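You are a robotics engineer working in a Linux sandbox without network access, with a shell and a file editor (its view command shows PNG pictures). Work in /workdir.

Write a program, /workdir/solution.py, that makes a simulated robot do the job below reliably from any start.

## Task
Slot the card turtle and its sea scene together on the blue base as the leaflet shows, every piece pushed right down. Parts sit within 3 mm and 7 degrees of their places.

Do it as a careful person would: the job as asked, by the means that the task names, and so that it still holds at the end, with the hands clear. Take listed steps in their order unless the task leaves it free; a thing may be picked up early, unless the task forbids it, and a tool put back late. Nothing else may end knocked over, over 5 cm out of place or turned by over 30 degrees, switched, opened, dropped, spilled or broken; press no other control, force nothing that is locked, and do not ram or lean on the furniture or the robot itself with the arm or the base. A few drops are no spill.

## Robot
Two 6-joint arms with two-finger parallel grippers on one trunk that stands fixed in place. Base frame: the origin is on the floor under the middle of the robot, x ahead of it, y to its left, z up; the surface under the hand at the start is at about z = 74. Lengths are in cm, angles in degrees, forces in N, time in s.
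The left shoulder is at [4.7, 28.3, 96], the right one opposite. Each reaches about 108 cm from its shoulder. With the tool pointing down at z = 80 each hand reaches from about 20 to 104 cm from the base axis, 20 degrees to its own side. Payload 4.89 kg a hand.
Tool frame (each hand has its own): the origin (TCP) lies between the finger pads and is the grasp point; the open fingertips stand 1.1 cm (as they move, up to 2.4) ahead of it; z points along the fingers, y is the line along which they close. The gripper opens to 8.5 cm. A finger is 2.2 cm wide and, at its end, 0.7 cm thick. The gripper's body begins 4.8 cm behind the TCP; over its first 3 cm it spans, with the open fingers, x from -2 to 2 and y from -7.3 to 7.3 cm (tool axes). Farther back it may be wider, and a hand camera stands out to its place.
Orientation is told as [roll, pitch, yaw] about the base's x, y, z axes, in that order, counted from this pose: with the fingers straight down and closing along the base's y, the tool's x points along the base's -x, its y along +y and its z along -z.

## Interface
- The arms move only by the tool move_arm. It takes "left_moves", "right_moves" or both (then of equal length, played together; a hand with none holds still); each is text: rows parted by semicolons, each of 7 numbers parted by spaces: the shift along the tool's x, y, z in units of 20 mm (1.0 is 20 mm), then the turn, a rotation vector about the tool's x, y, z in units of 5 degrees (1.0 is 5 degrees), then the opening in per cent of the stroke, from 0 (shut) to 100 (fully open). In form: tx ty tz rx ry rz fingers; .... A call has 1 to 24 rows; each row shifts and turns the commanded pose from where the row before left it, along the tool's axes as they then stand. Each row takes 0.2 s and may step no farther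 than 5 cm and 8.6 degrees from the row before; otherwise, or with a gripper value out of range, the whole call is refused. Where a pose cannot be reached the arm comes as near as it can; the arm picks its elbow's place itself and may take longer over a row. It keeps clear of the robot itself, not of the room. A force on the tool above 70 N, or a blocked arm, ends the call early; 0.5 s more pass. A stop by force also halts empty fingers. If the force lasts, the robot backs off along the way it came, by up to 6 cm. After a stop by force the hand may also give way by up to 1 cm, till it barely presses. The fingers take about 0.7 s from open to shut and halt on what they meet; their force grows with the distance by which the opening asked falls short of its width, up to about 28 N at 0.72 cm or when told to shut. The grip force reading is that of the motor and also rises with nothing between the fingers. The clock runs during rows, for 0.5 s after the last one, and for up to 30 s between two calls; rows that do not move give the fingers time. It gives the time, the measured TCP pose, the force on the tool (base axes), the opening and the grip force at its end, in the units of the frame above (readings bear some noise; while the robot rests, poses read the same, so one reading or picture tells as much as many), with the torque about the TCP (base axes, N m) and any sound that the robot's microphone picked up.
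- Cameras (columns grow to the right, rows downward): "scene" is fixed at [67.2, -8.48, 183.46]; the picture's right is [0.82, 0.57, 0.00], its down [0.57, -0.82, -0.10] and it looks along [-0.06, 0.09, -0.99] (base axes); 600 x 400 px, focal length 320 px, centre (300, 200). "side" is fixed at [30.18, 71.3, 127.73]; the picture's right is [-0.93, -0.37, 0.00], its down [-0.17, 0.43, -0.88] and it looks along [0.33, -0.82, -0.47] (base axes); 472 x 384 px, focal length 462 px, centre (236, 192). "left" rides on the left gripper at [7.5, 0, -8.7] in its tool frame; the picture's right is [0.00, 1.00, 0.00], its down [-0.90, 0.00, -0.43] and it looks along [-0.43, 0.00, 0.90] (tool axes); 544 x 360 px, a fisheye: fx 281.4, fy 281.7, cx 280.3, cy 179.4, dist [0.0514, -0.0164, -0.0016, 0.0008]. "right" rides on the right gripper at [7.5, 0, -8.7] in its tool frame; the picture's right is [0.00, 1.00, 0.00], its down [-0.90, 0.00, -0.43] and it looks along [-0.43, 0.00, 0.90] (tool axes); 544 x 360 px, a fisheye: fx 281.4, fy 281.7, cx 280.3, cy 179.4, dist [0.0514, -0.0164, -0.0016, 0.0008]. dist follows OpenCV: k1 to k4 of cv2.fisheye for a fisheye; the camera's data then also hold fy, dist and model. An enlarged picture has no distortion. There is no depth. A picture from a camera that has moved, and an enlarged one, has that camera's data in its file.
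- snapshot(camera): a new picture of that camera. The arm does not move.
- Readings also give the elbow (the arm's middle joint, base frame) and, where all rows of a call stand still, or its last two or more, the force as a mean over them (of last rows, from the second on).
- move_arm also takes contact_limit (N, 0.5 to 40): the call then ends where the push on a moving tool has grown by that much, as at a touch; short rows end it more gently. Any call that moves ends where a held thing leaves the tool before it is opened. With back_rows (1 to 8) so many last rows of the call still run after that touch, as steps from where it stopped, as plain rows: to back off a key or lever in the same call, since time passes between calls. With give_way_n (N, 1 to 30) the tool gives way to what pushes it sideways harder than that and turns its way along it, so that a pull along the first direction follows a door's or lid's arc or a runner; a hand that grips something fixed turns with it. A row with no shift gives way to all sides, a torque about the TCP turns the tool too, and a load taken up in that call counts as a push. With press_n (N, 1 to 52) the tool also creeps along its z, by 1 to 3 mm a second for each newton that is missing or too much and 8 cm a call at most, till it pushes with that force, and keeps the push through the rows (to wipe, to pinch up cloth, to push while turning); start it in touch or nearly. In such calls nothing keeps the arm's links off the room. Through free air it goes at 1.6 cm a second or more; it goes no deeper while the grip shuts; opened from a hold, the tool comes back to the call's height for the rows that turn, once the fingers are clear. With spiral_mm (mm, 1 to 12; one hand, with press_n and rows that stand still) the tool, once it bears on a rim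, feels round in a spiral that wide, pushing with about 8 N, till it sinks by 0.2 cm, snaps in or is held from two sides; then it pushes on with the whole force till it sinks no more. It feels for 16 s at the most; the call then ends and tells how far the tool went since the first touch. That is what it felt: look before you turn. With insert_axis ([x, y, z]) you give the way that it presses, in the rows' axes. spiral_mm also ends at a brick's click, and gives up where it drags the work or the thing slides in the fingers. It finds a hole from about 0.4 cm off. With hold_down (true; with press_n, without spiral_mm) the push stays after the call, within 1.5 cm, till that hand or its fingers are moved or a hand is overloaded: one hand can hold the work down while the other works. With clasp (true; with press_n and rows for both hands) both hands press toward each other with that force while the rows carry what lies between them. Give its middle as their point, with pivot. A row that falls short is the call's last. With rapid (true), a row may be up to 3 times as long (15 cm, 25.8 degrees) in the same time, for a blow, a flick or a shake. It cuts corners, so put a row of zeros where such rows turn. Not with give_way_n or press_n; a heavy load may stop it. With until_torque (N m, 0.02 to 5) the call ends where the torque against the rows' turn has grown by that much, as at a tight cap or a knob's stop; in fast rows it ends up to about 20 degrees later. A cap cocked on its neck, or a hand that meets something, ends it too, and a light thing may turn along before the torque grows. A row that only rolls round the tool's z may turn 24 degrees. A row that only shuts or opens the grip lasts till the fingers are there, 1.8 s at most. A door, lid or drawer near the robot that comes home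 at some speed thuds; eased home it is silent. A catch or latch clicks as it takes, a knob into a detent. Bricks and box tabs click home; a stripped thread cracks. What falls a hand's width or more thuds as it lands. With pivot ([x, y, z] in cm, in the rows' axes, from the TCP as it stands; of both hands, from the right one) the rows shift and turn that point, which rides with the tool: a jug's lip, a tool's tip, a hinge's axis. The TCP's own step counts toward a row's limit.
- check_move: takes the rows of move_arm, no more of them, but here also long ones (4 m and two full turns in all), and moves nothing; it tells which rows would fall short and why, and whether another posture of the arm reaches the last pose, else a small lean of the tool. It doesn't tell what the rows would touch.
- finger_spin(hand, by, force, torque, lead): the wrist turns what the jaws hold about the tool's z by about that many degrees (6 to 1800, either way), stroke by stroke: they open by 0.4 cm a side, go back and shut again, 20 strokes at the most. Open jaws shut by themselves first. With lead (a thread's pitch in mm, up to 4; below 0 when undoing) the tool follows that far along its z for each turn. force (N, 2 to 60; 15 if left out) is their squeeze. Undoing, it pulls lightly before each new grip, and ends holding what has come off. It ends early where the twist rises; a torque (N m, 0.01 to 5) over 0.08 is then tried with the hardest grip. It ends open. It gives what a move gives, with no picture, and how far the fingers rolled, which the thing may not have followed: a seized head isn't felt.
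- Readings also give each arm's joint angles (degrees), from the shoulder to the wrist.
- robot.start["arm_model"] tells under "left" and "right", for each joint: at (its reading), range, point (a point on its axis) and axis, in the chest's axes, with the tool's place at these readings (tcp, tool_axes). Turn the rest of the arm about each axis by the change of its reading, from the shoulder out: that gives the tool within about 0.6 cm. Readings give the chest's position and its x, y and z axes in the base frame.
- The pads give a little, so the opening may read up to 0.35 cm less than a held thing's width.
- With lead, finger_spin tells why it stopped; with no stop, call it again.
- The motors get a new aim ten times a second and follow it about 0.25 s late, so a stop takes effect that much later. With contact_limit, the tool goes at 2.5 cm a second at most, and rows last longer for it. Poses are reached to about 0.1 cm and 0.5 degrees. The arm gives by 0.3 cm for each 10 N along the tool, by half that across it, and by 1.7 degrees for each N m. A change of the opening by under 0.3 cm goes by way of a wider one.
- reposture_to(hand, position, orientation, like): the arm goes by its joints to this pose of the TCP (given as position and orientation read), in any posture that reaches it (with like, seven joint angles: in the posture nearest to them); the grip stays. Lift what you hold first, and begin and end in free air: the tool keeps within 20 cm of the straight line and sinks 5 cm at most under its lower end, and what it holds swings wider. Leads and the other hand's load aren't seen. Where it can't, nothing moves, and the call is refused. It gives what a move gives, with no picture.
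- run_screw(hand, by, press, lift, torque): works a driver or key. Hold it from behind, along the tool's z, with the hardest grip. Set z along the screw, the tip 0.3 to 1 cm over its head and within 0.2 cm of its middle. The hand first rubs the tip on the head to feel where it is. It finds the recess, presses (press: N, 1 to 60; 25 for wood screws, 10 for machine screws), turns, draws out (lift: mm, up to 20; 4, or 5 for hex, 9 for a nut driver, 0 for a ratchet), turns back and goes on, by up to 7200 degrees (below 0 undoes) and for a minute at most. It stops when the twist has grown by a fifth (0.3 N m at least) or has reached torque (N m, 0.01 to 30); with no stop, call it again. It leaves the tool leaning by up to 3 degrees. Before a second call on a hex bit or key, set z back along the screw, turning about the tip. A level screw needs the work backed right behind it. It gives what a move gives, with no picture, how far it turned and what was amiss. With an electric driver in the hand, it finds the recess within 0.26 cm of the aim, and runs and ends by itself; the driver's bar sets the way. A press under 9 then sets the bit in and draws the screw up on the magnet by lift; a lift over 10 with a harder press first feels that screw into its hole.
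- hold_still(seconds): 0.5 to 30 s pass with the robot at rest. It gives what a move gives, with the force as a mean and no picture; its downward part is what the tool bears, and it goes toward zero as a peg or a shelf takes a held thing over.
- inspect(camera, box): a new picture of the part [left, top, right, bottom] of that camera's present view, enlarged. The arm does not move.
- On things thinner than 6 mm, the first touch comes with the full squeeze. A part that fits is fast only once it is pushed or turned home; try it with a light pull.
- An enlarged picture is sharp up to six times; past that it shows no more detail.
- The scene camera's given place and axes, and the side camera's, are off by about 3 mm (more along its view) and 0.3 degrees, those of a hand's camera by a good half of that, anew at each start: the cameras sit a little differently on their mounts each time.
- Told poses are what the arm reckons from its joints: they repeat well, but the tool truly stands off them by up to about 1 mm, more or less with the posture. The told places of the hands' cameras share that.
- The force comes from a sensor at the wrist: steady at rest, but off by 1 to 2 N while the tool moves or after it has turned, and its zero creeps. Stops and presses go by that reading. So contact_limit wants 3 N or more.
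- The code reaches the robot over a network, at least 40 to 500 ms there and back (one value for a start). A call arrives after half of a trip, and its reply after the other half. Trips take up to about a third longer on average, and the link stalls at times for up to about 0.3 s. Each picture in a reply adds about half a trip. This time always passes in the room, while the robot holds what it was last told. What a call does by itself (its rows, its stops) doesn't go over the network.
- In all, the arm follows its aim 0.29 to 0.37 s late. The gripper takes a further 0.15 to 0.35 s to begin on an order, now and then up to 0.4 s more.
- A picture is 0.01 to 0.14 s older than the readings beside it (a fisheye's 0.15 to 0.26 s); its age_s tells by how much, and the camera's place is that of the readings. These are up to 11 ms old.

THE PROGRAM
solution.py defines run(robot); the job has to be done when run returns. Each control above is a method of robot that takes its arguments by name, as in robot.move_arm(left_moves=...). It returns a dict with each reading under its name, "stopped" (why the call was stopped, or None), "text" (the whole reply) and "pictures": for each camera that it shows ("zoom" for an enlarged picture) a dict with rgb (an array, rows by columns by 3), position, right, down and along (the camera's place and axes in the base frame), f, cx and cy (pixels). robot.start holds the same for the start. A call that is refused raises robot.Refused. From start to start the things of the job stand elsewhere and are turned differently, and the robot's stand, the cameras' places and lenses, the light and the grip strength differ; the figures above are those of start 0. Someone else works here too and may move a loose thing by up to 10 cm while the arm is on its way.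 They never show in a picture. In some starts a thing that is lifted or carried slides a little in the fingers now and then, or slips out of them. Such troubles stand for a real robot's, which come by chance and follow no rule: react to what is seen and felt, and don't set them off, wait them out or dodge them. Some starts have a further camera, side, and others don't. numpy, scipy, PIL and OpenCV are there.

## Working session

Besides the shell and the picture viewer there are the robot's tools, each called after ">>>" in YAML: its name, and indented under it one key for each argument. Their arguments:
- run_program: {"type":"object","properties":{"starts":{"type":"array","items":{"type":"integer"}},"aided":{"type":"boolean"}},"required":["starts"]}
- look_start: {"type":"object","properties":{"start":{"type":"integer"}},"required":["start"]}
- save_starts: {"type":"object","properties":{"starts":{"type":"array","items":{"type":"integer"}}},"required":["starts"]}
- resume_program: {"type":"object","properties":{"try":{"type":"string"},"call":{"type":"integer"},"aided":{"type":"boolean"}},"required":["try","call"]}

Start 0 reads:
t: 0.0
left_position: [55.87, 23.87, 104.15]
left_orientation: [0.0, 0.0, 0.0]
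left_wrist_force: [0.0, 0.0, 0.0]
left_moment: [0.0, 0.0, 0.0]
left_opening: 8.52
left_grip_force: 0.0
left_joint angles: [5.4, 4.7, 0.0, 100.1, 104.8, 90.0, 5.4]
left_elbow: [9.41, 41.01, 138.42]
right_position: [64.74, -20.21, 102.43]
right_orientation: [0.0, 0.0, 0.0]
right_wrist_force: [0.0, 0.0, 0.0]
right_moment: [0.0, 0.0, 0.0]
right_opening: 8.52
right_grip_force: 0.0
right_joint angles: [8.0, 18.2, 0.0, 86.2, 104.4, 90.0, 8.0]
right_elbow: [19.0, -39.5, 136.4]
chest position: [0.01, 0.0, 96.01]
chest axes: [[1.0, 0.0, 0.0], [0.0, 1.0, 0.0], [0.0, 0.0, 1.0]]
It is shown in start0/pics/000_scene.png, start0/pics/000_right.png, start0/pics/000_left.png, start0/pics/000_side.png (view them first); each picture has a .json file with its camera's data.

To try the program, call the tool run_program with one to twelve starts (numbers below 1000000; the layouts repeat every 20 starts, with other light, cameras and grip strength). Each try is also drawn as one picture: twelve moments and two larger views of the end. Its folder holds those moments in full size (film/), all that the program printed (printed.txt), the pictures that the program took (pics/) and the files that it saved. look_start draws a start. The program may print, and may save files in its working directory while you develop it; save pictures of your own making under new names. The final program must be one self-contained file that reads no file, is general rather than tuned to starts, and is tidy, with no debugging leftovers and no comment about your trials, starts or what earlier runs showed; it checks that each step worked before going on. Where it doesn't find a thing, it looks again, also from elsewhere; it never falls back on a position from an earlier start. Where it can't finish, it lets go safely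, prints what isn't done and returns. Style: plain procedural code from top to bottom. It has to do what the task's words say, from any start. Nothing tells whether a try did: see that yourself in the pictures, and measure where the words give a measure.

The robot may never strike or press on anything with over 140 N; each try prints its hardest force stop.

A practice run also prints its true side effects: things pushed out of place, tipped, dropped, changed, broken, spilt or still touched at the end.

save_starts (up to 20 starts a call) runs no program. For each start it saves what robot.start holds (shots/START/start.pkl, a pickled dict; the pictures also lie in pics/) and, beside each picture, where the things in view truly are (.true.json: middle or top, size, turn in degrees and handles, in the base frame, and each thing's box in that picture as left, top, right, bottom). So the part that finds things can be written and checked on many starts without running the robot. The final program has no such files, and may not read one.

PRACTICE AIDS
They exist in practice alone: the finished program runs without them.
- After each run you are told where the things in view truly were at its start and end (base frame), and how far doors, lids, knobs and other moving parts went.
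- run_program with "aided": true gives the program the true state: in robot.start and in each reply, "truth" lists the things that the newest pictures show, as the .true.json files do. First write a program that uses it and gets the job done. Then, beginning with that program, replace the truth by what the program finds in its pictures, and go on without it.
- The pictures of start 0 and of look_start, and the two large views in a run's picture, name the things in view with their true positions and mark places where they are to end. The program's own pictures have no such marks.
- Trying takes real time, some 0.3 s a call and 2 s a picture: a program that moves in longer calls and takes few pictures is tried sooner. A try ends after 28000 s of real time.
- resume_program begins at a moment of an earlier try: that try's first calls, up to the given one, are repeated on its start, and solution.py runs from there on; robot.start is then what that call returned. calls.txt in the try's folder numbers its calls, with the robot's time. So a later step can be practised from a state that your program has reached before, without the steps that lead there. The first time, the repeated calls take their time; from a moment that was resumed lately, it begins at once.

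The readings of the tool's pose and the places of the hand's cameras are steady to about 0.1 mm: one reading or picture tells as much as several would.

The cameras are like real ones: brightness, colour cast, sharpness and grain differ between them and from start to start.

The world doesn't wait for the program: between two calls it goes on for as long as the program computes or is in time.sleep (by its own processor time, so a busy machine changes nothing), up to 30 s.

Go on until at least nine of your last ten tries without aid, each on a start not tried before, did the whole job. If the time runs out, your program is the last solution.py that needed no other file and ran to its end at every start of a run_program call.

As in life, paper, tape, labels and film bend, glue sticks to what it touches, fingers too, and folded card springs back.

```bash
cd /workdir; ls -laR . | head -50; cat start0/pics/*.json; nproc; free -g; python3 -c "import cv2,scipy,numpy,sys;print(cv2.__version__,scipy.__version__,numpy.__version__,sys.version)"; pip list 2>/dev/null
```

```text
.:
total 16
drwxr-xr-x  4 agent agent 4096 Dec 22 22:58 .
drwxr-xr-x 22 root  root  4096 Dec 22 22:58 ..
drwxr-xr-x  2 agent agent 4096 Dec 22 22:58 pics
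drwxr-xr-x  3 agent agent 4096 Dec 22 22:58 start0

./pics:
total 8
drwxr-xr-x 2 agent agent 4096 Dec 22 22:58 .
drwxr-xr-x 4 agent agent 4096 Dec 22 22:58 ..

./start0:
total 12
drwxr-xr-x 3 agent agent 4096 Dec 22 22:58 .
drwxr-xr-x 4 agent agent 4096 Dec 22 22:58 ..
drwxr-xr-x 2 agent agent 4096 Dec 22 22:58 pics

./start0/pics:
total 1260
drwxr-xr-x 2 agent agent   4096 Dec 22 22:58 .
drwxr-xr-x 3 agent agent   4096 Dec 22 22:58 ..
-rw-r--r-- 1 agent agent    271 Jan  1  1970 000_left.json
-rw-r--r-- 1 agent agent 254624 Jan  1  1970 000_left.png
-rw-r--r-- 1 agent agent    272 Jan  1  1970 000_right.json
-rw-r--r-- 1 agent agent 280495 Jan  1  1970 000_right.png
-rw-r--r-- 1 agent agent    191 Jan  1  1970 000_scene.json
-rw-r--r-- 1 agent agent 407925 Jan  1  1970 000_scene.png
-rw-r--r-- 1 agent agent    196 Jan  1  1970 000_side.json
-rw-r--r-- 1 agent agent 312455 Jan  1  1970 000_side.png
{"position": [48.34, 23.88, 112.92], "right": [0.0001, 1.0, -0.0002], "down": [0.9017, 0.0001, 0.4325], "along": [0.4325, -0.0003, -0.9017], "f": 281.4, "cx": 280.3, "cy": 179.4, "fy": 281.7, "dist": [0.0514, -0.0164, -0.0016, 0.0008], "model": "fisheye", "age_s": 0.257}{"position": [57.32, -20.26, 111.12], "right": [0.0009, 1.0, 0.0001], "down": [0.9018, -0.0008, 0.4321], "along": [0.4321, -0.0003, -0.9018], "f": 281.4, "cx": 280.3, "cy": 179.4, "fy": 281.7, "dist": [0.0514, -0.0164, -0.0016, 0.0008], "model": "fisheye", "age_s": 0.169}{"position": [67.2, -8.48, 183.46], "right": [0.8216, 0.57, 0.0], "down": [0.5669, -0.8171, -0.105], "along": [-0.0599, 0.0863, -0.9945], "f": 319.8, "cx": 300.0, "cy": 200.0, "age_s": 0.025}{"position": [30.18, 71.3, 127.73], "right": [-0.9272, -0.3746, 0.0], "down": [-0.1748, 0.4326, -0.8845], "along": [0.3313, -0.8201, -0.4666], "f": 462.5,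 "cx": 236.0, "cy": 192.0, "age_s": 0.042}2
               total        used        free      shared  buff/cache   available
Mem:               3           0           3           0           0           3
Swap:              0           0           0
4.12.0 1.16.1 2.3.5 3.13.15 (main, Aug  5 2026, 12:25:43) [GCC 15.3.0]
```

View /workdir/start0/pics/000_scene.png

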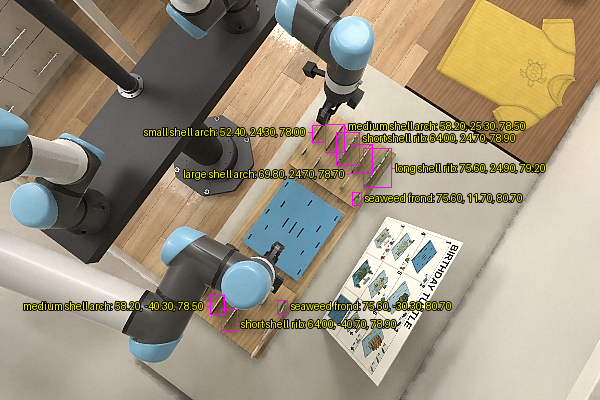

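View /workdir/start0/pics/000_right.png

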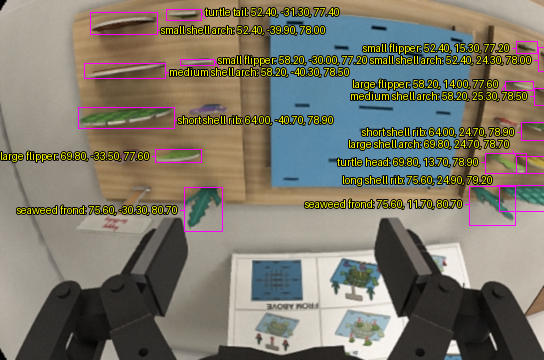

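View /workdir/start0/pics/000_left.png

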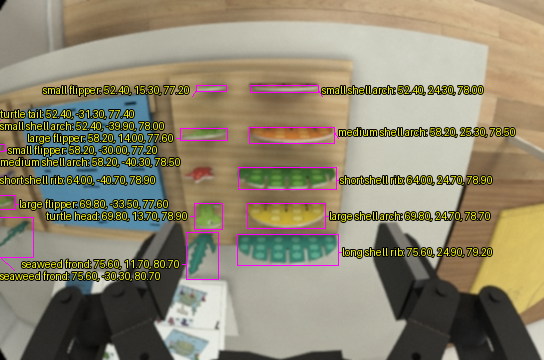

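View /workdir/start0/pics/000_side.png

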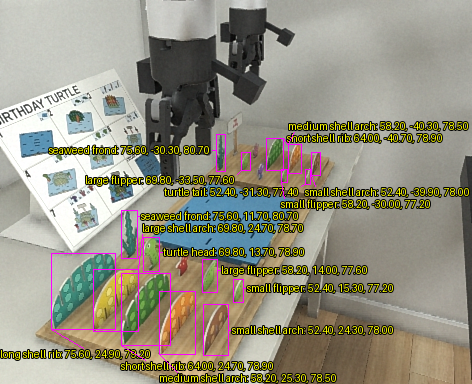

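>>> save_starts:
  starts: [0,1,2,3,4,5,6,7,8,9,10,11,12,13,14,15,16,17,18,19]

```text
shots/0: start.pkl, pics/000_scene.true.json, pics/000_right.true.json, pics/000_left.true.json, pics/000_side.true.json
shots/1: start.pkl, pics/000_scene.true.json, pics/000_right.true.json, pics/000_left.true.json, pics/000_side.true.json
shots/2: start.pkl, pics/000_scene.true.json, pics/000_right.true.json, pics/000_left.true.json, pics/000_side.true.json
shots/3: start.pkl, pics/000_scene.true.json, pics/000_right.true.json, pics/000_left.true.json, pics/000_side.true.json
shots/4: start.pkl, pics/000_scene.true.json, pics/000_right.true.json, pics/000_left.true.json, pics/000_side.true.json
shots/5: start.pkl, pics/000_scene.true.json, pics/000_right.true.json, pics/000_left.true.json, pics/000_side.true.json
shots/6: start.pkl, pics/000_scene.true.json, pics/000_right.true.json, pics/000_left.true.json, pics/000_side.true.json
shots/7: start.pkl, pics/000_scene.true.json, pics/000_right.true.json, pics/000_left.true.json, pics/000_side.true.json
shots/8: start.pkl, pics/000_scene.true.json, pics/000_right.true.json, pics/000_left.true.json, pics/000_side.true.json
shots/9: start.pkl, pics/000_scene.true.json, pics/000_right.true.json, pics/000_left.true.json, pics/000_side.true.json
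shots/10: start.pkl, pics/000_scene.true.json, pics/000_right.true.json, pics/000_left.true.json, pics/000_side.true.json
shots/11: start.pkl, pics/000_scene.true.json, pics/000_right.true.json, pics/000_left.true.json, pics/000_side.true.json
shots/12: start.pkl, pics/000_scene.true.json, pics/000_right.true.json, pics/000_left.true.json, pics/000_side.true.json
shots/13: start.pkl, pics/000_scene.true.json, pics/000_right.true.json, pics/000_left.true.json, pics/000_side.true.json
shots/14: start.pkl, pics/000_scene.true.json, pics/000_right.true.json, pics/000_left.true.json, pics/000_side.true.json
shots/15: start.pkl, pics/000_scene.true.json, pics/000_right.true.json, pics/000_left.true.json, pics/000_side.true.json
shots/16: start.pkl, pics/000_scene.true.json, pics/000_right.true.json, pics/000_left.true.json, pics/000_side.true.json
shots/17: start.pkl, pics/000_scene.true.json, pics/000_right.true.json, pics/000_left.true.json, pics/000_side.true.json
shots/18: start.pkl, pics/000_scene.true.json, pics/000_right.true.json, pics/000_left.true.json, pics/000_side.true.json
shots/19: start.pkl, pics/000_scene.true.json, pics/000_right.true.json, pics/000_left.true.json, pics/000_side.true.json
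```

>>> look_start:
  start: 1

```text
t: 0.0
left_position: [61.09, 45.64, 99.99]
left_orientation: [0.0, 0.0, 0.0]
left_wrist_force: [0.0, 0.0, 0.0]
left_moment: [0.0, 0.0, 0.0]
left_opening: 8.52
left_grip_force: 0.1
left_joint angles: [-17.8, 9.3, 0.0, 101.3, 110.6, 90.0, -17.9]
left_elbow: [12.7, 43.4, 137.9]
right_position: [64.43, -16.97, 106.39]
right_orientation: [0.0, 0.0, 0.0]
right_wrist_force: [0.0, 0.0, 0.0]
right_moment: [0.0, 0.0, 0.0]
right_opening: 8.52
right_grip_force: 0.1
right_joint angles: [11.0, 18.3, 0.0, 80.1, 98.4, 90.0, 11.0]
right_elbow: [19.01, -38.8, 136.3]
chest position: [0.01, -0.01, 95.99]
chest axes: [[1.0, 0.0, 0.0], [0.0, 1.0, 0.0], [0.0, 0.0, 1.0]]
pictures: runs/002_start1/pics/000_scene.png, runs/002_start1/pics/000_right.png, runs/002_start1/pics/000_left.png, runs/002_start1/pics/000_side.png
```

```bash
cd /workdir; python3 - <<'E'
import pickle,json
s=pickle.load(open('shots/0/start.pkl','rb'))
for k,v in s.items():
    if k=='pictures':
        for c,p in v.items(): print(c,{a:(b.shape if a=='rgb' else b) for a,b in p.items()})
    else: print(k,v)
E
cat shots/0/pics/000_scene.true.json; echo; cat shots/0/pics/000_right.true.json; ls shots/0/pics
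```

```text
stopped None
text t: 0.0
left_position: [55.87, 23.87, 104.15]
left_orientation: [0.0, 0.0, 0.0]
left_wrist_force: [0.0, 0.0, 0.0]
left_moment: [0.0, 0.0, 0.0]
left_opening: 8.52
left_grip_force: 0.0
left_joint angles: [5.4, 4.7, 0.0, 100.1, 104.8, 90.0, 5.4]
left_elbow: [9.41, 41.01, 138.42]
right_position: [64.74, -20.21, 102.43]
right_orientation: [0.0, 0.0, 0.0]
right_wrist_force: [0.0, 0.0, 0.0]
right_moment: [0.0, 0.0, 0.0]
right_opening: 8.52
right_grip_force: 0.0
right_joint angles: [8.0, 18.2, 0.0, 86.2, 104.4, 90.0, 8.0]
right_elbow: [19.0, -39.5, 136.4]
chest position: [0.01, 0.0, 96.01]
chest axes: [[1.0, 0.0, 0.0], [0.0, 1.0, 0.0], [0.0, 0.0, 1.0]]
t 0.0
left_position [55.87, 23.87, 104.15]
left_orientation [0.0, 0.0, 0.0]
left_wrist_force [0.0, 0.0, 0.0]
left_moment [0.0, 0.0, 0.0]
left_opening 8.52
left_grip_force 0.0
left_joint angles [5.4, 4.7, 0.0, 100.1, 104.8, 90.0, 5.4]
left_elbow [9.41, 41.01, 138.42]
right_position [64.74, -20.21, 102.43]
right_orientation [0.0, 0.0, 0.0]
right_wrist_force [0.0, 0.0, 0.0]
right_moment [0.0, 0.0, 0.0]
right_opening 8.52
right_grip_force 0.0
right_joint angles [8.0, 18.2, 0.0, 86.2, 104.4, 90.0, 8.0]
right_elbow [19.0, -39.5, 136.4]
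chest position [0.01, 0.0, 96.01]
chest axes [[1.0, 0.0, 0.0], [0.0, 1.0, 0.0], [0.0, 0.0, 1.0]]
scene {'position': array([ 67.2 ,  -8.48, 183.46]), 'right': array([0.8216, 0.57  , 0.    ]), 'down': array([ 0.5669, -0.8171, -0.105 ]), 'along': array([-0.0599,  0.0863, -0.9945]), 'f': 319.8, 'cx': 300.0, 'cy': 200.0, 'age_s': 0.025, 'rgb': (400, 600, 3)}
right {'position': array([ 57.32, -20.26, 111.12]), 'right': array([9.e-04, 1.e+00, 1.e-04]), 'down': array([ 9.018e-01, -8.000e-04,  4.321e-01]), 'along': array([ 4.321e-01, -3.000e-04, -9.018e-01]), 'f': 281.4, 'cx': 280.3, 'cy': 179.4, 'fy': 281.7, 'dist': array([ 0.0514, -0.0164, -0.0016,  0.0008]), 'model': 'fisheye', 'age_s': 0.169, 'rgb': (360, 544, 3)}
left {'position': array([ 48.34,  23.88, 112.92]), 'right': array([ 1.e-04,  1.e+00, -2.e-04]), 'down': array([9.017e-01, 1.000e-04, 4.325e-01]), 'along': array([ 4.325e-01, -3.000e-04, -9.017e-01]), 'f': 281.4, 'cx': 280.3, 'cy': 179.4, 'fy': 281.7, 'dist': array([ 0.0514, -0.0164, -0.0016,  0.0008]), 'model': 'fisheye', 'age_s': 0.257, 'rgb': (360, 544, 3)}
side {'position': array([ 30.18,  71.3 , 127.73]), 'right': array([-0.9272, -0.3746,  0.    ]), 'down': array([-0.1748,  0.4326, -0.8845]), 'along': array([ 0.3313, -0.8201, -0.4666]), 'f': 462.5, 'cx': 236.0, 'cy': 192.0, 'age_s': 0.042, 'rgb': (384, 472, 3)}
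arm_model {'left': {'at': [5.35, 4.68, 0.0, 100.11, 104.79, 89.99, 5.38], 'range': [[-170.0, 170.0], [-95.0, 112.0], [0.0, 0.0], [2.0, 164.0], [-66.0, 273.0], [-170.0, 170.0], [-175.0, 175.0]], 'point': [[6.0, 42.0, 0.0], [4.71, 28.26, 0.0], [4.71, 28.26, 0.0], [9.39, 40.98, 42.36], [47.12, 37.44, 32.35], [45.94, 24.8, 32.35], [55.89, 23.86, 22.35]], 'axis': [[0.0, 0.0, -1.0], [0.0933, 0.9956, 0.0], [0.0, 0.0, 0.0], [0.0933, 0.9956, 0.0], [-0.0933, -0.9956, 0.0], [0.9956, -0.0933, 0.0], [0.0, 0.0002, 1.0]], 'slides': [False, False, False, False, False, False, False], 'tcp': [55.89, 23.86, 8.15], 'tool_axes': [[-1.0, -0.0005, 0.0], [-0.0005, 1.0, -0.0002], [0.0, -0.0002, -1.0]]}, 'right': {'at': [7.99, 18.16, 0.0, 86.24, 104.37, 89.98, 8.01], 'range': [[-170.0, 170.0], [-95.0, 112.0], [0.0, 0.0], [2.0, 164.0], [-66.0, 273.0], [-170.0, 170.0], [-175.0, 175.0]], 'point': [[6.0, -42.0, 0.0], [4.08, -28.33, 0.0], [4.08, -28.33, 0.0], [19.02, -39.46, 40.38], [56.62, -34.18, 30.64], [54.86, -21.61, 30.64], [64.75, -20.21, 20.63]], 'axis': [[0.0, 0.0, 1.0], [-0.1391, 0.9903, 0.0], [0.0, 0.0, 0.0], [-0.1391, 0.9903, 0.0], [0.1391, -0.9903, 0.0], [-0.9903, -0.1391, 0.0005], [-0.0006, 0.0002, -1.0]], 'slides': [False, False, False, False, False, False, False], 'tcp': [64.74, -20.21, 6.43], 'tool_axes': [[-1.0, 0.0003, 0.0006], [0.0003, 1.0, 0.0002], [-0.0006, 0.0002, -1.0]]}}
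{"time_s": 0.0, "things": [{"name": "long shell rib", "centre": [75.6, 24.9, 79.2], "size": [15.6, 0.3, 7.7], "yaw": -90.0, "tilt": 0, "foot_top_z": [75.3, 83.1], "box": [363, 148, 391, 187]}, {"name": "short shell rib", "centre": [64.0, 24.7, 78.9], "size": [13.4, 0.3, 7.0], "yaw": -90.0, "tilt": 0, "foot_top_z": [75.3, 82.4], "box": [336, 132, 359, 165]}, {"name": "short shell rib", "centre": [64.0, -40.7, 78.9], "size": [13.4, 0.3, 7.0], "yaw": -90.0, "tilt": 0, "foot_top_z": [75.3, 82.4], "box": [221, 309, 237, 330]}, {"name": "large shell arch", "centre": [69.8, 24.7, 78.7], "size": [11.6, 0.3, 6.8], "yaw": -90.0, "tilt": 0, "foot_top_z": [75.3, 82.1], "box": [351, 144, 372, 173]}, {"name": "medium shell arch", "centre": [58.2, 25.3, 78.5], "size": [10.9, 0.3, 6.5], "yaw": -90.0, "tilt": 0, "foot_top_z": [75.3, 81.8], "box": [325, 124, 344, 152]}, {"name": "medium shell arch", "centre": [58.2, -40.3, 78.5], "size": [10.9, 0.3, 6.5], "yaw": -90.0, "tilt": 0, "foot_top_z": [75.3, 81.8], "box": [210, 295, 224, 314]}, {"name": "small shell arch", "centre": [52.4, 24.3, 78.0], "size": [8.4, 0.3, 5.4], "yaw": -90.0, "tilt": 0, "foot_top_z": [75.3, 80.7], "box": [312, 125, 323, 142]}, {"name": "small shell arch", "centre": [52.4, -39.9, 78.0], "size": [8.4, 0.3, 5.4], "yaw": -90.0, "tilt": 0, "foot_top_z": [75.3, 80.7]}, {"name": "turtle head", "centre": [69.8, 13.7, 78.9], "size": [4.4, 0.3, 7.2], "yaw": -90.0, "tilt": 0, "foot_top_z": [75.3, 82.5]}, {"name": "turtle tail", "centre": [52.4, -31.3, 77.4], "size": [2.9, 0.3, 4.0], "yaw": -90.0, "tilt": 0, "foot_top_z": [75.3, 79.4]}, {"name": "large flipper", "centre": [58.2, 14.0, 77.6], "size": [5.6, 0.3, 4.5], "yaw": -90.0, "tilt": 0, "foot_top_z": [75.3, 79.8]}, {"name": "large flipper", "centre": [69.8, -33.5, 77.6], "size":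 [5.6, 0.3, 4.5], "yaw": -90.0, "tilt": 0, "foot_top_z": [75.3, 79.8]}, {"name": "small flipper", "centre": [52.4, 15.3, 77.2], "size": [3.5, 0.3, 3.7], "yaw": -90.0, "tilt": 0, "foot_top_z": [75.3, 79.0]}, {"name": "small flipper", "centre": [58.2, -30.0, 77.2], "size": [3.5, 0.3, 3.7], "yaw": -90.0, "tilt": 0, "foot_top_z": [75.3, 79.0]}, {"name": "seaweed frond", "centre": [75.6, 11.7, 80.7], "size": [4.8, 0.3, 10.6], "yaw": -90.0, "tilt": 0, "foot_top_z": [75.3, 86.0], "box": [352, 192, 361, 205]}, {"name": "seaweed frond", "centre": [75.6, -30.3, 80.7], "size": [4.8, 0.3, 10.6], "yaw": -90.0, "tilt": 0, "foot_top_z": [75.3, 86.0], "box": [277, 300, 287, 314]}]}
{"time_s": 0.0, "things": [{"name": "long shell rib", "centre": [75.6, 24.9, 79.2], "size": [15.6, 0.3, 7.7], "yaw": -90.0, "tilt": 0, "foot_top_z": [75.3, 83.1], "box": [499, 185, 564, 211]}, {"name": "short shell rib", "centre": [64.0, 24.7, 78.9], "size": [13.4, 0.3, 7.0], "yaw": -90.0, "tilt": 0, "foot_top_z": [75.3, 82.4], "box": [521, 122, 579, 140]}, {"name": "short shell rib", "centre": [64.0, -40.7, 78.9], "size": [13.4, 0.3, 7.0], "yaw": -90.0, "tilt": 0, "foot_top_z": [75.3, 82.4], "box": [78, 107, 174, 128]}, {"name": "large shell arch", "centre": [69.8, 24.7, 78.7], "size": [11.6, 0.3, 6.8], "yaw": -90.0, "tilt": 0, "foot_top_z": [75.3, 82.1], "box": [516, 156, 566, 173]}, {"name": "medium shell arch", "centre": [58.2, 25.3, 78.5], "size": [10.9, 0.3, 6.5], "yaw": -90.0, "tilt": 0, "foot_top_z": [75.3, 81.8], "box": [534, 88, 584, 105]}, {"name": "medium shell arch", "centre": [58.2, -40.3, 78.5], "size": [10.9, 0.3, 6.5], "yaw": -90.0, "tilt": 0, "foot_top_z": [75.3, 81.8], "box": [84, 63, 165, 78]}, {"name": "small shell arch", "centre": [52.4, 24.3, 78.0], "size": [8.4, 0.3, 5.4], "yaw": -90.0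, "tilt": 0, "foot_top_z": [75.3, 80.7], "box": [538, 47, 581, 71]}, {"name": "small shell arch", "centre": [52.4, -39.9, 78.0], "size": [8.4, 0.3, 5.4], "yaw": -90.0, "tilt": 0, "foot_top_z": [75.3, 80.7], "box": [90, 12, 157, 34]}, {"name": "turtle head", "centre": [69.8, 13.7, 78.9], "size": [4.4, 0.3, 7.2], "yaw": -90.0, "tilt": 0, "foot_top_z": [75.3, 82.5], "box": [485, 153, 526, 173]}, {"name": "turtle tail", "centre": [52.4, -31.3, 77.4], "size": [2.9, 0.3, 4.0], "yaw": -90.0, "tilt": 0, "foot_top_z": [75.3, 79.4], "box": [166, 9, 201, 20]}, {"name": "large flipper", "centre": [58.2, 14.0, 77.6], "size": [5.6, 0.3, 4.5], "yaw": -90.0, "tilt": 0, "foot_top_z": [75.3, 79.8], "box": [505, 81, 533, 90]}, {"name": "large flipper", "centre": [69.8, -33.5, 77.6], "size": [5.6, 0.3, 4.5], "yaw": -90.0, "tilt": 0, "foot_top_z": [75.3, 79.8], "box": [155, 149, 201, 162]}, {"name": "small flipper", "centre": [52.4, 15.3, 77.2], "size": [3.5, 0.3, 3.7], "yaw": -90.0, "tilt": 0, "foot_top_z": [75.3, 79.0], "box": [516, 41, 537, 53]}, {"name": "small flipper", "centre": [58.2, -30.0, 77.2], "size": [3.5, 0.3, 3.7], "yaw": -90.0, "tilt": 0, "foot_top_z": [75.3, 79.0], "box": [180, 59, 214, 65]}, {"name": "seaweed frond", "centre": [75.6, 11.7, 80.7], "size": [4.8, 0.3, 10.6], "yaw": -90.0, "tilt": 0, "foot_top_z": [75.3, 86.0], "box": [469, 186, 515, 225]}, {"name": "seaweed frond", "centre": [75.6, -30.3, 80.7], "size": [4.8, 0.3, 10.6], "yaw": -90.0, "tilt": 0, "foot_top_z": [75.3, 86.0], "box": [184, 187, 222, 231]}]}000_left.json
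000_left.png
000_left.true.json
000_right.json
000_right.png
000_right.true.json
000_scene.json
000_scene.png
000_scene.true.json
000_side.json
000_side.png
000_side.true.json
```

View /workdir/runs/002_start1/pics/000_side.png

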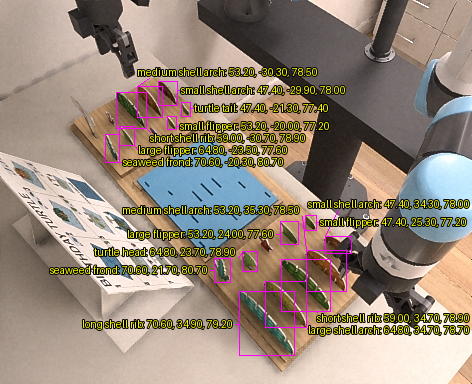

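View /workdir/runs/002_start1/pics/000_scene.png

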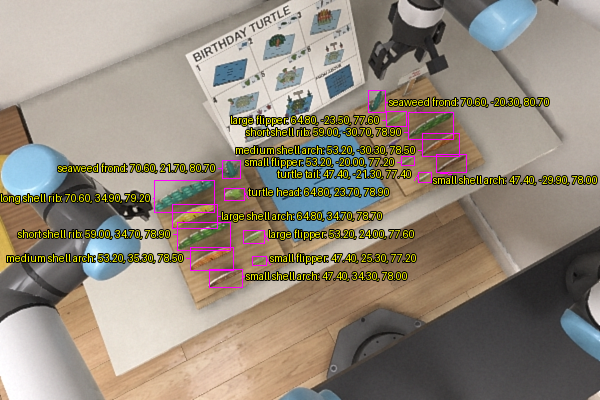

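```bash
cd /workdir; python3 - <<'E'
import pickle,json,glob
from PIL import Image
import numpy as np
for i in range(20):
    s=pickle.load(open(f'shots/{i}/start.pkl','rb'))
    th={}
    for f in glob.glob(f'shots/{i}/pics/*.true.json'):
        for t in json.load(open(f))['things']:
            th[(t['name'],tuple(t['centre']))]=t
    print(i,s['left_position'],s['right_position'],s['left_orientation'],s['right_orientation'],s['chest position'],list(s['pictures']), len(th))
    print('   ',[(k[0],k[1],t['yaw']) for k,t in th.items() if k[0] in('long shell rib','turtle tail','turtle head')], set(k[0] for k in th)-{'long shell rib','short shell rib','large shell arch','medium shell arch','small shell arch','turtle head','turtle tail','large flipper','small flipper','seaweed frond'})
    for c in ('left','right','scene'):
        p=s['pictures'][c]; print('      ',c,p['rgb'].shape,p['f'],p['cx'],p['cy'],p.get('dist'),p['position'])
ims=[np.array(Image.fromarray(pickle.load(open(f'shots/{i}/start.pkl','rb'))['pictures']['scene']['rgb']).resize((480,320))) for i in range(20)]
Image.fromarray(np.vstack([np.hstack(ims[r*4:r*4+4]) for r in range(5)])).save('pics/all_scene.png')
E
```

```text
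0 [55.87, 23.87, 104.15] [64.74, -20.21, 102.43] [0.0, 0.0, 0.0] [0.0, 0.0, 0.0] [0.01, 0.0, 96.01] ['scene', 'right', 'left', 'side'] 16
    [('long shell rib', (75.6, 24.9, 79.2), -90.0), ('turtle head', (69.8, 13.7, 78.9), -90.0), ('turtle tail', (52.4, -31.3, 77.4), -90.0)] set()
       left (360, 544, 3) 281.4 280.3 179.4 [ 0.0514 -0.0164 -0.0016  0.0008] [ 48.34  23.88 112.92]
       right (360, 544, 3) 281.4 280.3 179.4 [ 0.0514 -0.0164 -0.0016  0.0008] [ 57.32 -20.26 111.12]
       scene (400, 600, 3) 319.8 300.0 200.0 None [ 67.2   -8.48 183.46]
1 [61.09, 45.64, 99.99] [64.43, -16.97, 106.39] [0.0, 0.0, 0.0] [0.0, 0.0, 0.0] [0.01, -0.01, 95.99] ['scene', 'right', 'left', 'side'] 16
    [('long shell rib', (70.6, 34.9, 79.2), -90.0), ('turtle head', (64.8, 23.7, 78.9), -90.0), ('turtle tail', (47.4, -21.3, 77.4), -90.0)] set()
       left (360, 544, 3) 281.4 280.3 179.4 [ 0.0514 -0.0164 -0.0016  0.0008] [ 53.56  45.72 108.78]
       right (360, 544, 3) 281.4 280.3 179.4 [ 0.0514 -0.0164 -0.0016  0.0008] [ 56.88 -17.06 115.05]
       scene (400, 600, 3) 424.1 300.0 200.0 None [ 27.45  24.25 179.13]
2 [59.72, 41.33, 103.36] [56.02, -0.8, 107.95] [0.0, 0.0, 0.1] [0.0, 0.0, 0.0] [0.02, -0.02, 95.99] ['scene', 'right', 'left', 'side'] 16
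    [('long shell rib', (75.6, 39.9, 79.2), -90.0), ('turtle head', (69.8, 28.7, 78.9), -90.0), ('turtle tail', (52.4, -16.3, 77.4), -90.0)] set()
       left (360, 544, 3) 281.4 280.3 179.4 [ 0.0514 -0.0164 -0.0016  0.0008] [ 52.16  41.3  112.17]
       right (360, 544, 3) 281.4 280.3 179.4 [ 0.0514 -0.0164 -0.0016  0.0008] [ 48.59  -0.81 116.6 ]
       scene (400, 600, 3) 440.6 300.0 200.0 None [ 79.92   5.13 181.62]
3 [49.39, 36.18, 106.42] [55.9, -3.04, 100.29] [0.0, 0.1, 0.0] [0.1, 0.1, 0.0] [-0.01, 0.0, 96.0] ['scene', 'right', 'left', 'side'] 16
    [('long shell rib', (80.6, 39.9, 79.2), -90.0), ('turtle head', (74.8, 28.7, 78.9), -90.0), ('turtle tail', (57.4, -16.3, 77.4), -90.0)] set()
       left (360, 544, 3) 281.4 280.3 179.4 [ 0.0514 -0.0164 -0.0016  0.0008] [ 41.94  36.2  115.21]
       right (360, 544, 3) 281.4 280.3 179.4 [ 0.0514 -0.0164 -0.0016  0.0008] [ 48.31  -3.02 108.96]
       scene (400, 600, 3) 454.1 300.0 200.0 None [ 80.75   7.34 182.6 ]
4 [60.85, 44.11, 105.33] [56.03, -2.32, 105.69] [0.0, 0.1, 0.0] [0.0, 0.0, 0.0] [0.01, 0.0, 96.0] ['scene', 'right', 'left', 'side'] 16
    [('long shell rib', (80.6, 39.9, 79.2), -90.0), ('turtle head', (74.8, 28.7, 78.9), -90.0), ('turtle tail', (57.4, -16.3, 77.4), -90.0)] set()
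       left (360, 544, 3) 281.4 280.3 179.4 [ 0.0514 -0.0164 -0.0016  0.0008] [ 53.35  44.17 114.16]
       right (360, 544, 3) 281.4 280.3 179.4 [ 0.0514 -0.0164 -0.0016  0.0008] [ 48.47  -2.42 114.35]
       scene (400, 600, 3) 373.4 300.0 200.0 None [ 62.29 -25.32 179.43]
5 [61.82, 44.21, 106.21] [53.86, -15.5, 107.83] [0.0, 0.0, 0.0] [0.0, 0.0, 0.0] [-0.0, 0.01, 95.99] ['scene', 'right', 'left', 'side'] 16
    [('long shell rib', (80.6, 29.9, 79.2), -90.0), ('turtle head', (74.8, 18.7, 78.9), -90.0), ('turtle tail', (57.4, -26.3, 77.4), -90.0)] set()
       left (360, 544, 3) 281.4 280.3 179.4 [ 0.0514 -0.0164 -0.0016  0.0008] [ 54.23  44.17 115.03]
       right (360, 544, 3) 281.4 280.3 179.4 [ 0.0514 -0.0164 -0.0016  0.0008] [ 46.41 -15.49 116.47]
       scene (400, 600, 3) 372.0 300.0 200.0 None [ 54.18 -26.66 179.93]
6 [59.09, 37.68, 104.37] [55.38, -8.82, 104.01] [0.0, 0.0, 0.0] [0.0, -0.1, 0.0] [0.0, 0.01, 96.01] ['scene', 'right', 'left', 'side'] 16
    [('long shell rib', (65.6, 29.9, 79.2), -90.0), ('turtle head', (59.8, 18.7, 78.9), -90.0), ('turtle tail', (42.4, -26.3, 77.4), -90.0)] set()
       left (360, 544, 3) 281.4 280.3 179.4 [ 0.0514 -0.0164 -0.0016  0.0008] [ 51.6   37.63 113.17]
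       right (360, 544, 3) 281.4 280.3 179.4 [ 0.0514 -0.0164 -0.0016  0.0008] [ 47.93  -8.74 112.68]
       scene (400, 600, 3) 360.6 300.0 200.0 None [ 77.51 -20.51 177.16]
7 [48.08, 35.17, 109.64] [54.38, -13.56, 106.14] [0.0, 0.0, 0.0] [0.0, -0.1, 0.0] [0.01, -0.0, 96.02] ['scene', 'right', 'left', 'side'] 16
    [('long shell rib', (75.6, 34.9, 79.2), -90.0), ('turtle head', (69.8, 23.7, 78.9), -90.0), ('turtle tail', (52.4, -21.3, 77.4), -90.0)] set()
       left (360, 544, 3) 281.4 280.3 179.4 [ 0.0514 -0.0164 -0.0016  0.0008] [ 40.64  35.16 118.43]
       right (360, 544, 3) 281.4 280.3 179.4 [ 0.0514 -0.0164 -0.0016  0.0008] [ 46.79 -13.47 114.8 ]
       scene (400, 600, 3) 496.4 300.0 200.0 None [ 79.02   5.41 181.5 ]
8 [57.76, 41.79, 101.23] [60.85, -13.25, 103.08] [0.0, 0.0, 0.0] [0.0, 0.0, 0.0] [-0.0, -0.01, 96.01] ['scene', 'right', 'left', 'side'] 16
    [('long shell rib', (80.6, 34.9, 79.2), -90.0), ('turtle head', (74.8, 23.7, 78.9), -90.0), ('turtle tail', (57.4, -21.3, 77.4), -90.0)] set()
       left (360, 544, 3) 281.4 280.3 179.4 [ 0.0514 -0.0164 -0.0016  0.0008] [ 50.31  41.87 110.03]
       right (360, 544, 3) 281.4 280.3 179.4 [ 0.0514 -0.0164 -0.0016  0.0008] [ 53.24 -13.26 111.73]
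       scene (400, 600, 3) 370.0 300.0 200.0 None [ 66.77 -20.64 181.31]
9 [45.86, 46.74, 106.63] [55.94, -3.88, 106.33] [0.0, -0.1, 0.0] [0.0, -0.1, 0.0] [-0.02, -0.0, 96.0] ['scene', 'right', 'left', 'side'] 16
    [('long shell rib', (70.6, 39.9, 79.2), -90.0), ('turtle head', (64.8, 28.7, 78.9), -90.0), ('turtle tail', (47.4, -16.3, 77.4), -90.0)] set()
       left (360, 544, 3) 281.4 280.3 179.4 [ 0.0514 -0.0164 -0.0016  0.0008] [ 38.38  46.78 115.4 ]
       right (360, 544, 3) 281.4 280.3 179.4 [ 0.0514 -0.0164 -0.0016  0.0008] [ 48.32  -3.89 115.  ]
       scene (400, 600, 3) 362.0 300.0 200.0 None [ 71.53  -0.37 181.59]
10 [67.13, 40.04, 100.37] [55.61, -7.06, 110.53] [0.1, -0.1, -0.1] [0.1, 0.0, 0.0] [0.0, 0.03, 96.0] ['scene', 'right', 'left', 'side'] 16
    [('long shell rib', (85.6, 34.9, 79.2), -90.0), ('turtle head', (79.8, 23.7, 78.9), -90.0), ('turtle tail', (62.4, -21.3, 77.4), -90.0)] set()
       left (360, 544, 3) 281.4 280.3 179.4 [ 0.0514 -0.0164 -0.0016  0.0008] [ 59.57  40.07 109.13]
       right (360, 544, 3) 281.4 280.3 179.4 [ 0.0514 -0.0164 -0.0016  0.0008] [ 48.15  -7.18 119.21]
       scene (400, 600, 3) 482.8 300.0 200.0 None [ 53.76  -4.98 182.71]
11 [65.91, 37.64, 109.12] [53.44, -16.95, 107.7] [0.0, 0.0, 0.0] [0.0, 0.0, 0.0] [-0.01, -0.0, 96.0] ['scene', 'right', 'left', 'side'] 16
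    [('long shell rib', (75.6, 29.9, 79.2), -90.0), ('turtle head', (69.8, 18.7, 78.9), -90.0), ('turtle tail', (52.4, -26.3, 77.4), -90.0)] set()
       left (360, 544, 3) 281.4 280.3 179.4 [ 0.0514 -0.0164 -0.0016  0.0008] [ 58.43  37.58 117.92]
       right (360, 544, 3) 281.4 280.3 179.4 [ 0.0514 -0.0164 -0.0016  0.0008] [ 45.93 -16.84 116.38]
       scene (400, 600, 3) 380.3 300.0 200.0 None [ 42.25  19.08 179.58]
12 [64.0, 29.28, 108.23] [58.89, -19.7, 106.48] [0.0, 0.0, 0.0] [0.1, 0.0, 0.0] [0.01, -0.01, 95.99] ['scene', 'right', 'left', 'side'] 16
    [('long shell rib', (80.6, 24.9, 79.2), -90.0), ('turtle head', (74.8, 13.7, 78.9), -90.0), ('turtle tail', (57.4, -31.3, 77.4), -90.0)] set()
       left (360, 544, 3) 281.4 280.3 179.4 [ 0.0514 -0.0164 -0.0016  0.0008] [ 56.54  29.22 117.03]
       right (360, 544, 3) 281.4 280.3 179.4 [ 0.0514 -0.0164 -0.0016  0.0008] [ 51.34 -19.61 115.14]
       scene (400, 600, 3) 419.1 300.0 200.0 None [ 51.52 -19.88 181.98]
13 [55.66, 41.77, 103.85] [60.14, -1.65, 100.38] [0.0, 0.0, 0.0] [0.0, -0.1, 0.0] [0.01, -0.01, 96.0] ['scene', 'right', 'left', 'side'] 16
    [('long shell rib', (80.6, 39.9, 79.2), -90.0), ('turtle head', (74.8, 28.7, 78.9), -90.0), ('turtle tail', (57.4, -16.3, 77.4), -90.0)] set()
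       left (360, 544, 3) 281.4 280.3 179.4 [ 0.0514 -0.0164 -0.0016  0.0008] [ 48.06  41.83 112.59]
       right (360, 544, 3) 281.4 280.3 179.4 [ 0.0514 -0.0164 -0.0016  0.0008] [ 52.58  -1.74 109.03]
       scene (400, 600, 3) 333.6 300.0 200.0 None [ 75.12 -11.17 182.67]
14 [56.83, 40.55, 104.02] [54.96, -10.9, 109.09] [0.0, 0.0, 0.1] [0.1, 0.0, 0.0] [0.0, 0.01, 96.02] ['scene', 'right', 'left', 'side'] 16
    [('long shell rib', (80.6, 29.9, 79.2), -90.0), ('turtle head', (74.8, 18.7, 78.9), -90.0), ('turtle tail', (57.4, -26.3, 77.4), -90.0)] set()
       left (360, 544, 3) 281.4 280.3 179.4 [ 0.0514 -0.0164 -0.0016  0.0008] [ 49.4   40.59 112.82]
       right (360, 544, 3) 281.4 280.3 179.4 [ 0.0514 -0.0164 -0.0016  0.0008] [ 47.36 -10.92 117.77]
       scene (400, 600, 3) 485.7 300.0 200.0 None [ 45.66  -8.79 182.02]
15 [61.08, 34.68, 103.25] [54.34, -13.86, 105.14] [0.0, -0.1, 0.0] [0.0, 0.0, 0.0] [0.01, 0.0, 96.02] ['scene', 'right', 'left', 'side'] 16
    [('long shell rib', (75.6, 29.9, 79.2), -90.0), ('turtle head', (69.8, 18.7, 78.9), -90.0), ('turtle tail', (52.4, -26.3, 77.4), -90.0)] set()
       left (360, 544, 3) 281.4 280.3 179.4 [ 0.0514 -0.0164 -0.0016  0.0008] [ 53.51  34.65 112.06]
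       right (360, 544, 3) 281.4 280.3 179.4 [ 0.0514 -0.0164 -0.0016  0.0008] [ 46.92 -13.86 113.83]
       scene (400, 600, 3) 373.7 300.0 200.0 None [ 66.96   1.82 183.01]
16 [50.48, 43.92, 107.46] [56.05, -2.26, 109.35] [0.4, -0.1, 0.0] [0.1, -0.1, 0.0] [-0.01, -0.02, 96.01] ['scene', 'right', 'left', 'side'] 16
    [('long shell rib', (70.6, 39.9, 79.2), -90.0), ('turtle head', (64.8, 28.7, 78.9), -90.0), ('turtle tail', (47.4, -16.3, 77.4), -90.0)] set()
       left (360, 544, 3) 281.4 280.3 179.4 [ 0.0514 -0.0164 -0.0016  0.0008] [ 42.96  43.81 116.25]
       right (360, 544, 3) 281.4 280.3 179.4 [ 0.0514 -0.0164 -0.0016  0.0008] [ 48.55  -2.25 118.01]
       scene (400, 600, 3) 390.1 300.0 200.0 None [ 80.82  -0.6  179.17]
17 [52.09, 31.28, 104.08] [58.23, -18.27, 100.15] [0.0, 0.1, 0.0] [0.1, 0.0, 0.1] [0.0, -0.01, 95.99] ['scene', 'right', 'left', 'side'] 16
    [('long shell rib', (75.6, 29.9, 79.2), -90.0), ('turtle head', (69.8, 18.7, 78.9), -90.0), ('turtle tail', (52.4, -26.3, 77.4), -90.0)] set()
       left (360, 544, 3) 281.4 280.3 179.4 [ 0.0514 -0.0164 -0.0016  0.0008] [ 44.55  31.31 112.86]
       right (360, 544, 3) 281.4 280.3 179.4 [ 0.0514 -0.0164 -0.0016  0.0008] [ 50.72 -18.38 108.83]
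       scene (400, 600, 3) 478.6 300.0 200.0 None [ 69.42 -22.35 216.73]
18 [45.15, 39.4, 109.88] [55.03, -10.56, 110.26] [0.0, -0.1, 0.0] [0.1, 0.0, -0.1] [0.02, -0.0, 95.99] ['scene', 'right', 'left', 'side'] 16
    [('long shell rib', (75.6, 39.9, 79.2), -90.0), ('turtle head', (69.8, 28.7, 78.9), -90.0), ('turtle tail', (52.4, -16.3, 77.4), -90.0)] set()
       left (360, 544, 3) 281.4 280.3 179.4 [ 0.0514 -0.0164 -0.0016  0.0008] [ 37.62  39.45 118.66]
       right (360, 544, 3) 281.4 280.3 179.4 [ 0.0514 -0.0164 -0.0016  0.0008] [ 47.47 -10.68 118.95]
       scene (400, 600, 3) 345.9 300.0 200.0 None [ 44.19  26.29 180.82]
19 [54.48, 43.99, 106.48] [56.07, -0.32, 100.89] [-0.1, 0.0, 0.1] [0.0, 0.1, 0.0] [-0.01, -0.01, 96.02] ['scene', 'right', 'left', 'side'] 16
    [('long shell rib', (65.6, 39.9, 79.2), -90.0), ('turtle head', (59.8, 28.7, 78.9), -90.0), ('turtle tail', (42.4, -16.3, 77.4), -90.0)] set()
       left (360, 544, 3) 281.4 280.3 179.4 [ 0.0514 -0.0164 -0.0016  0.0008] [ 47.01  43.99 115.3 ]
       right (360, 544, 3) 281.4 280.3 179.4 [ 0.0514 -0.0164 -0.0016  0.0008] [ 48.46  -0.24 109.57]
       scene (400, 600, 3) 549.5 300.0 200.0 None [ 15.86   2.15 213.65]
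```

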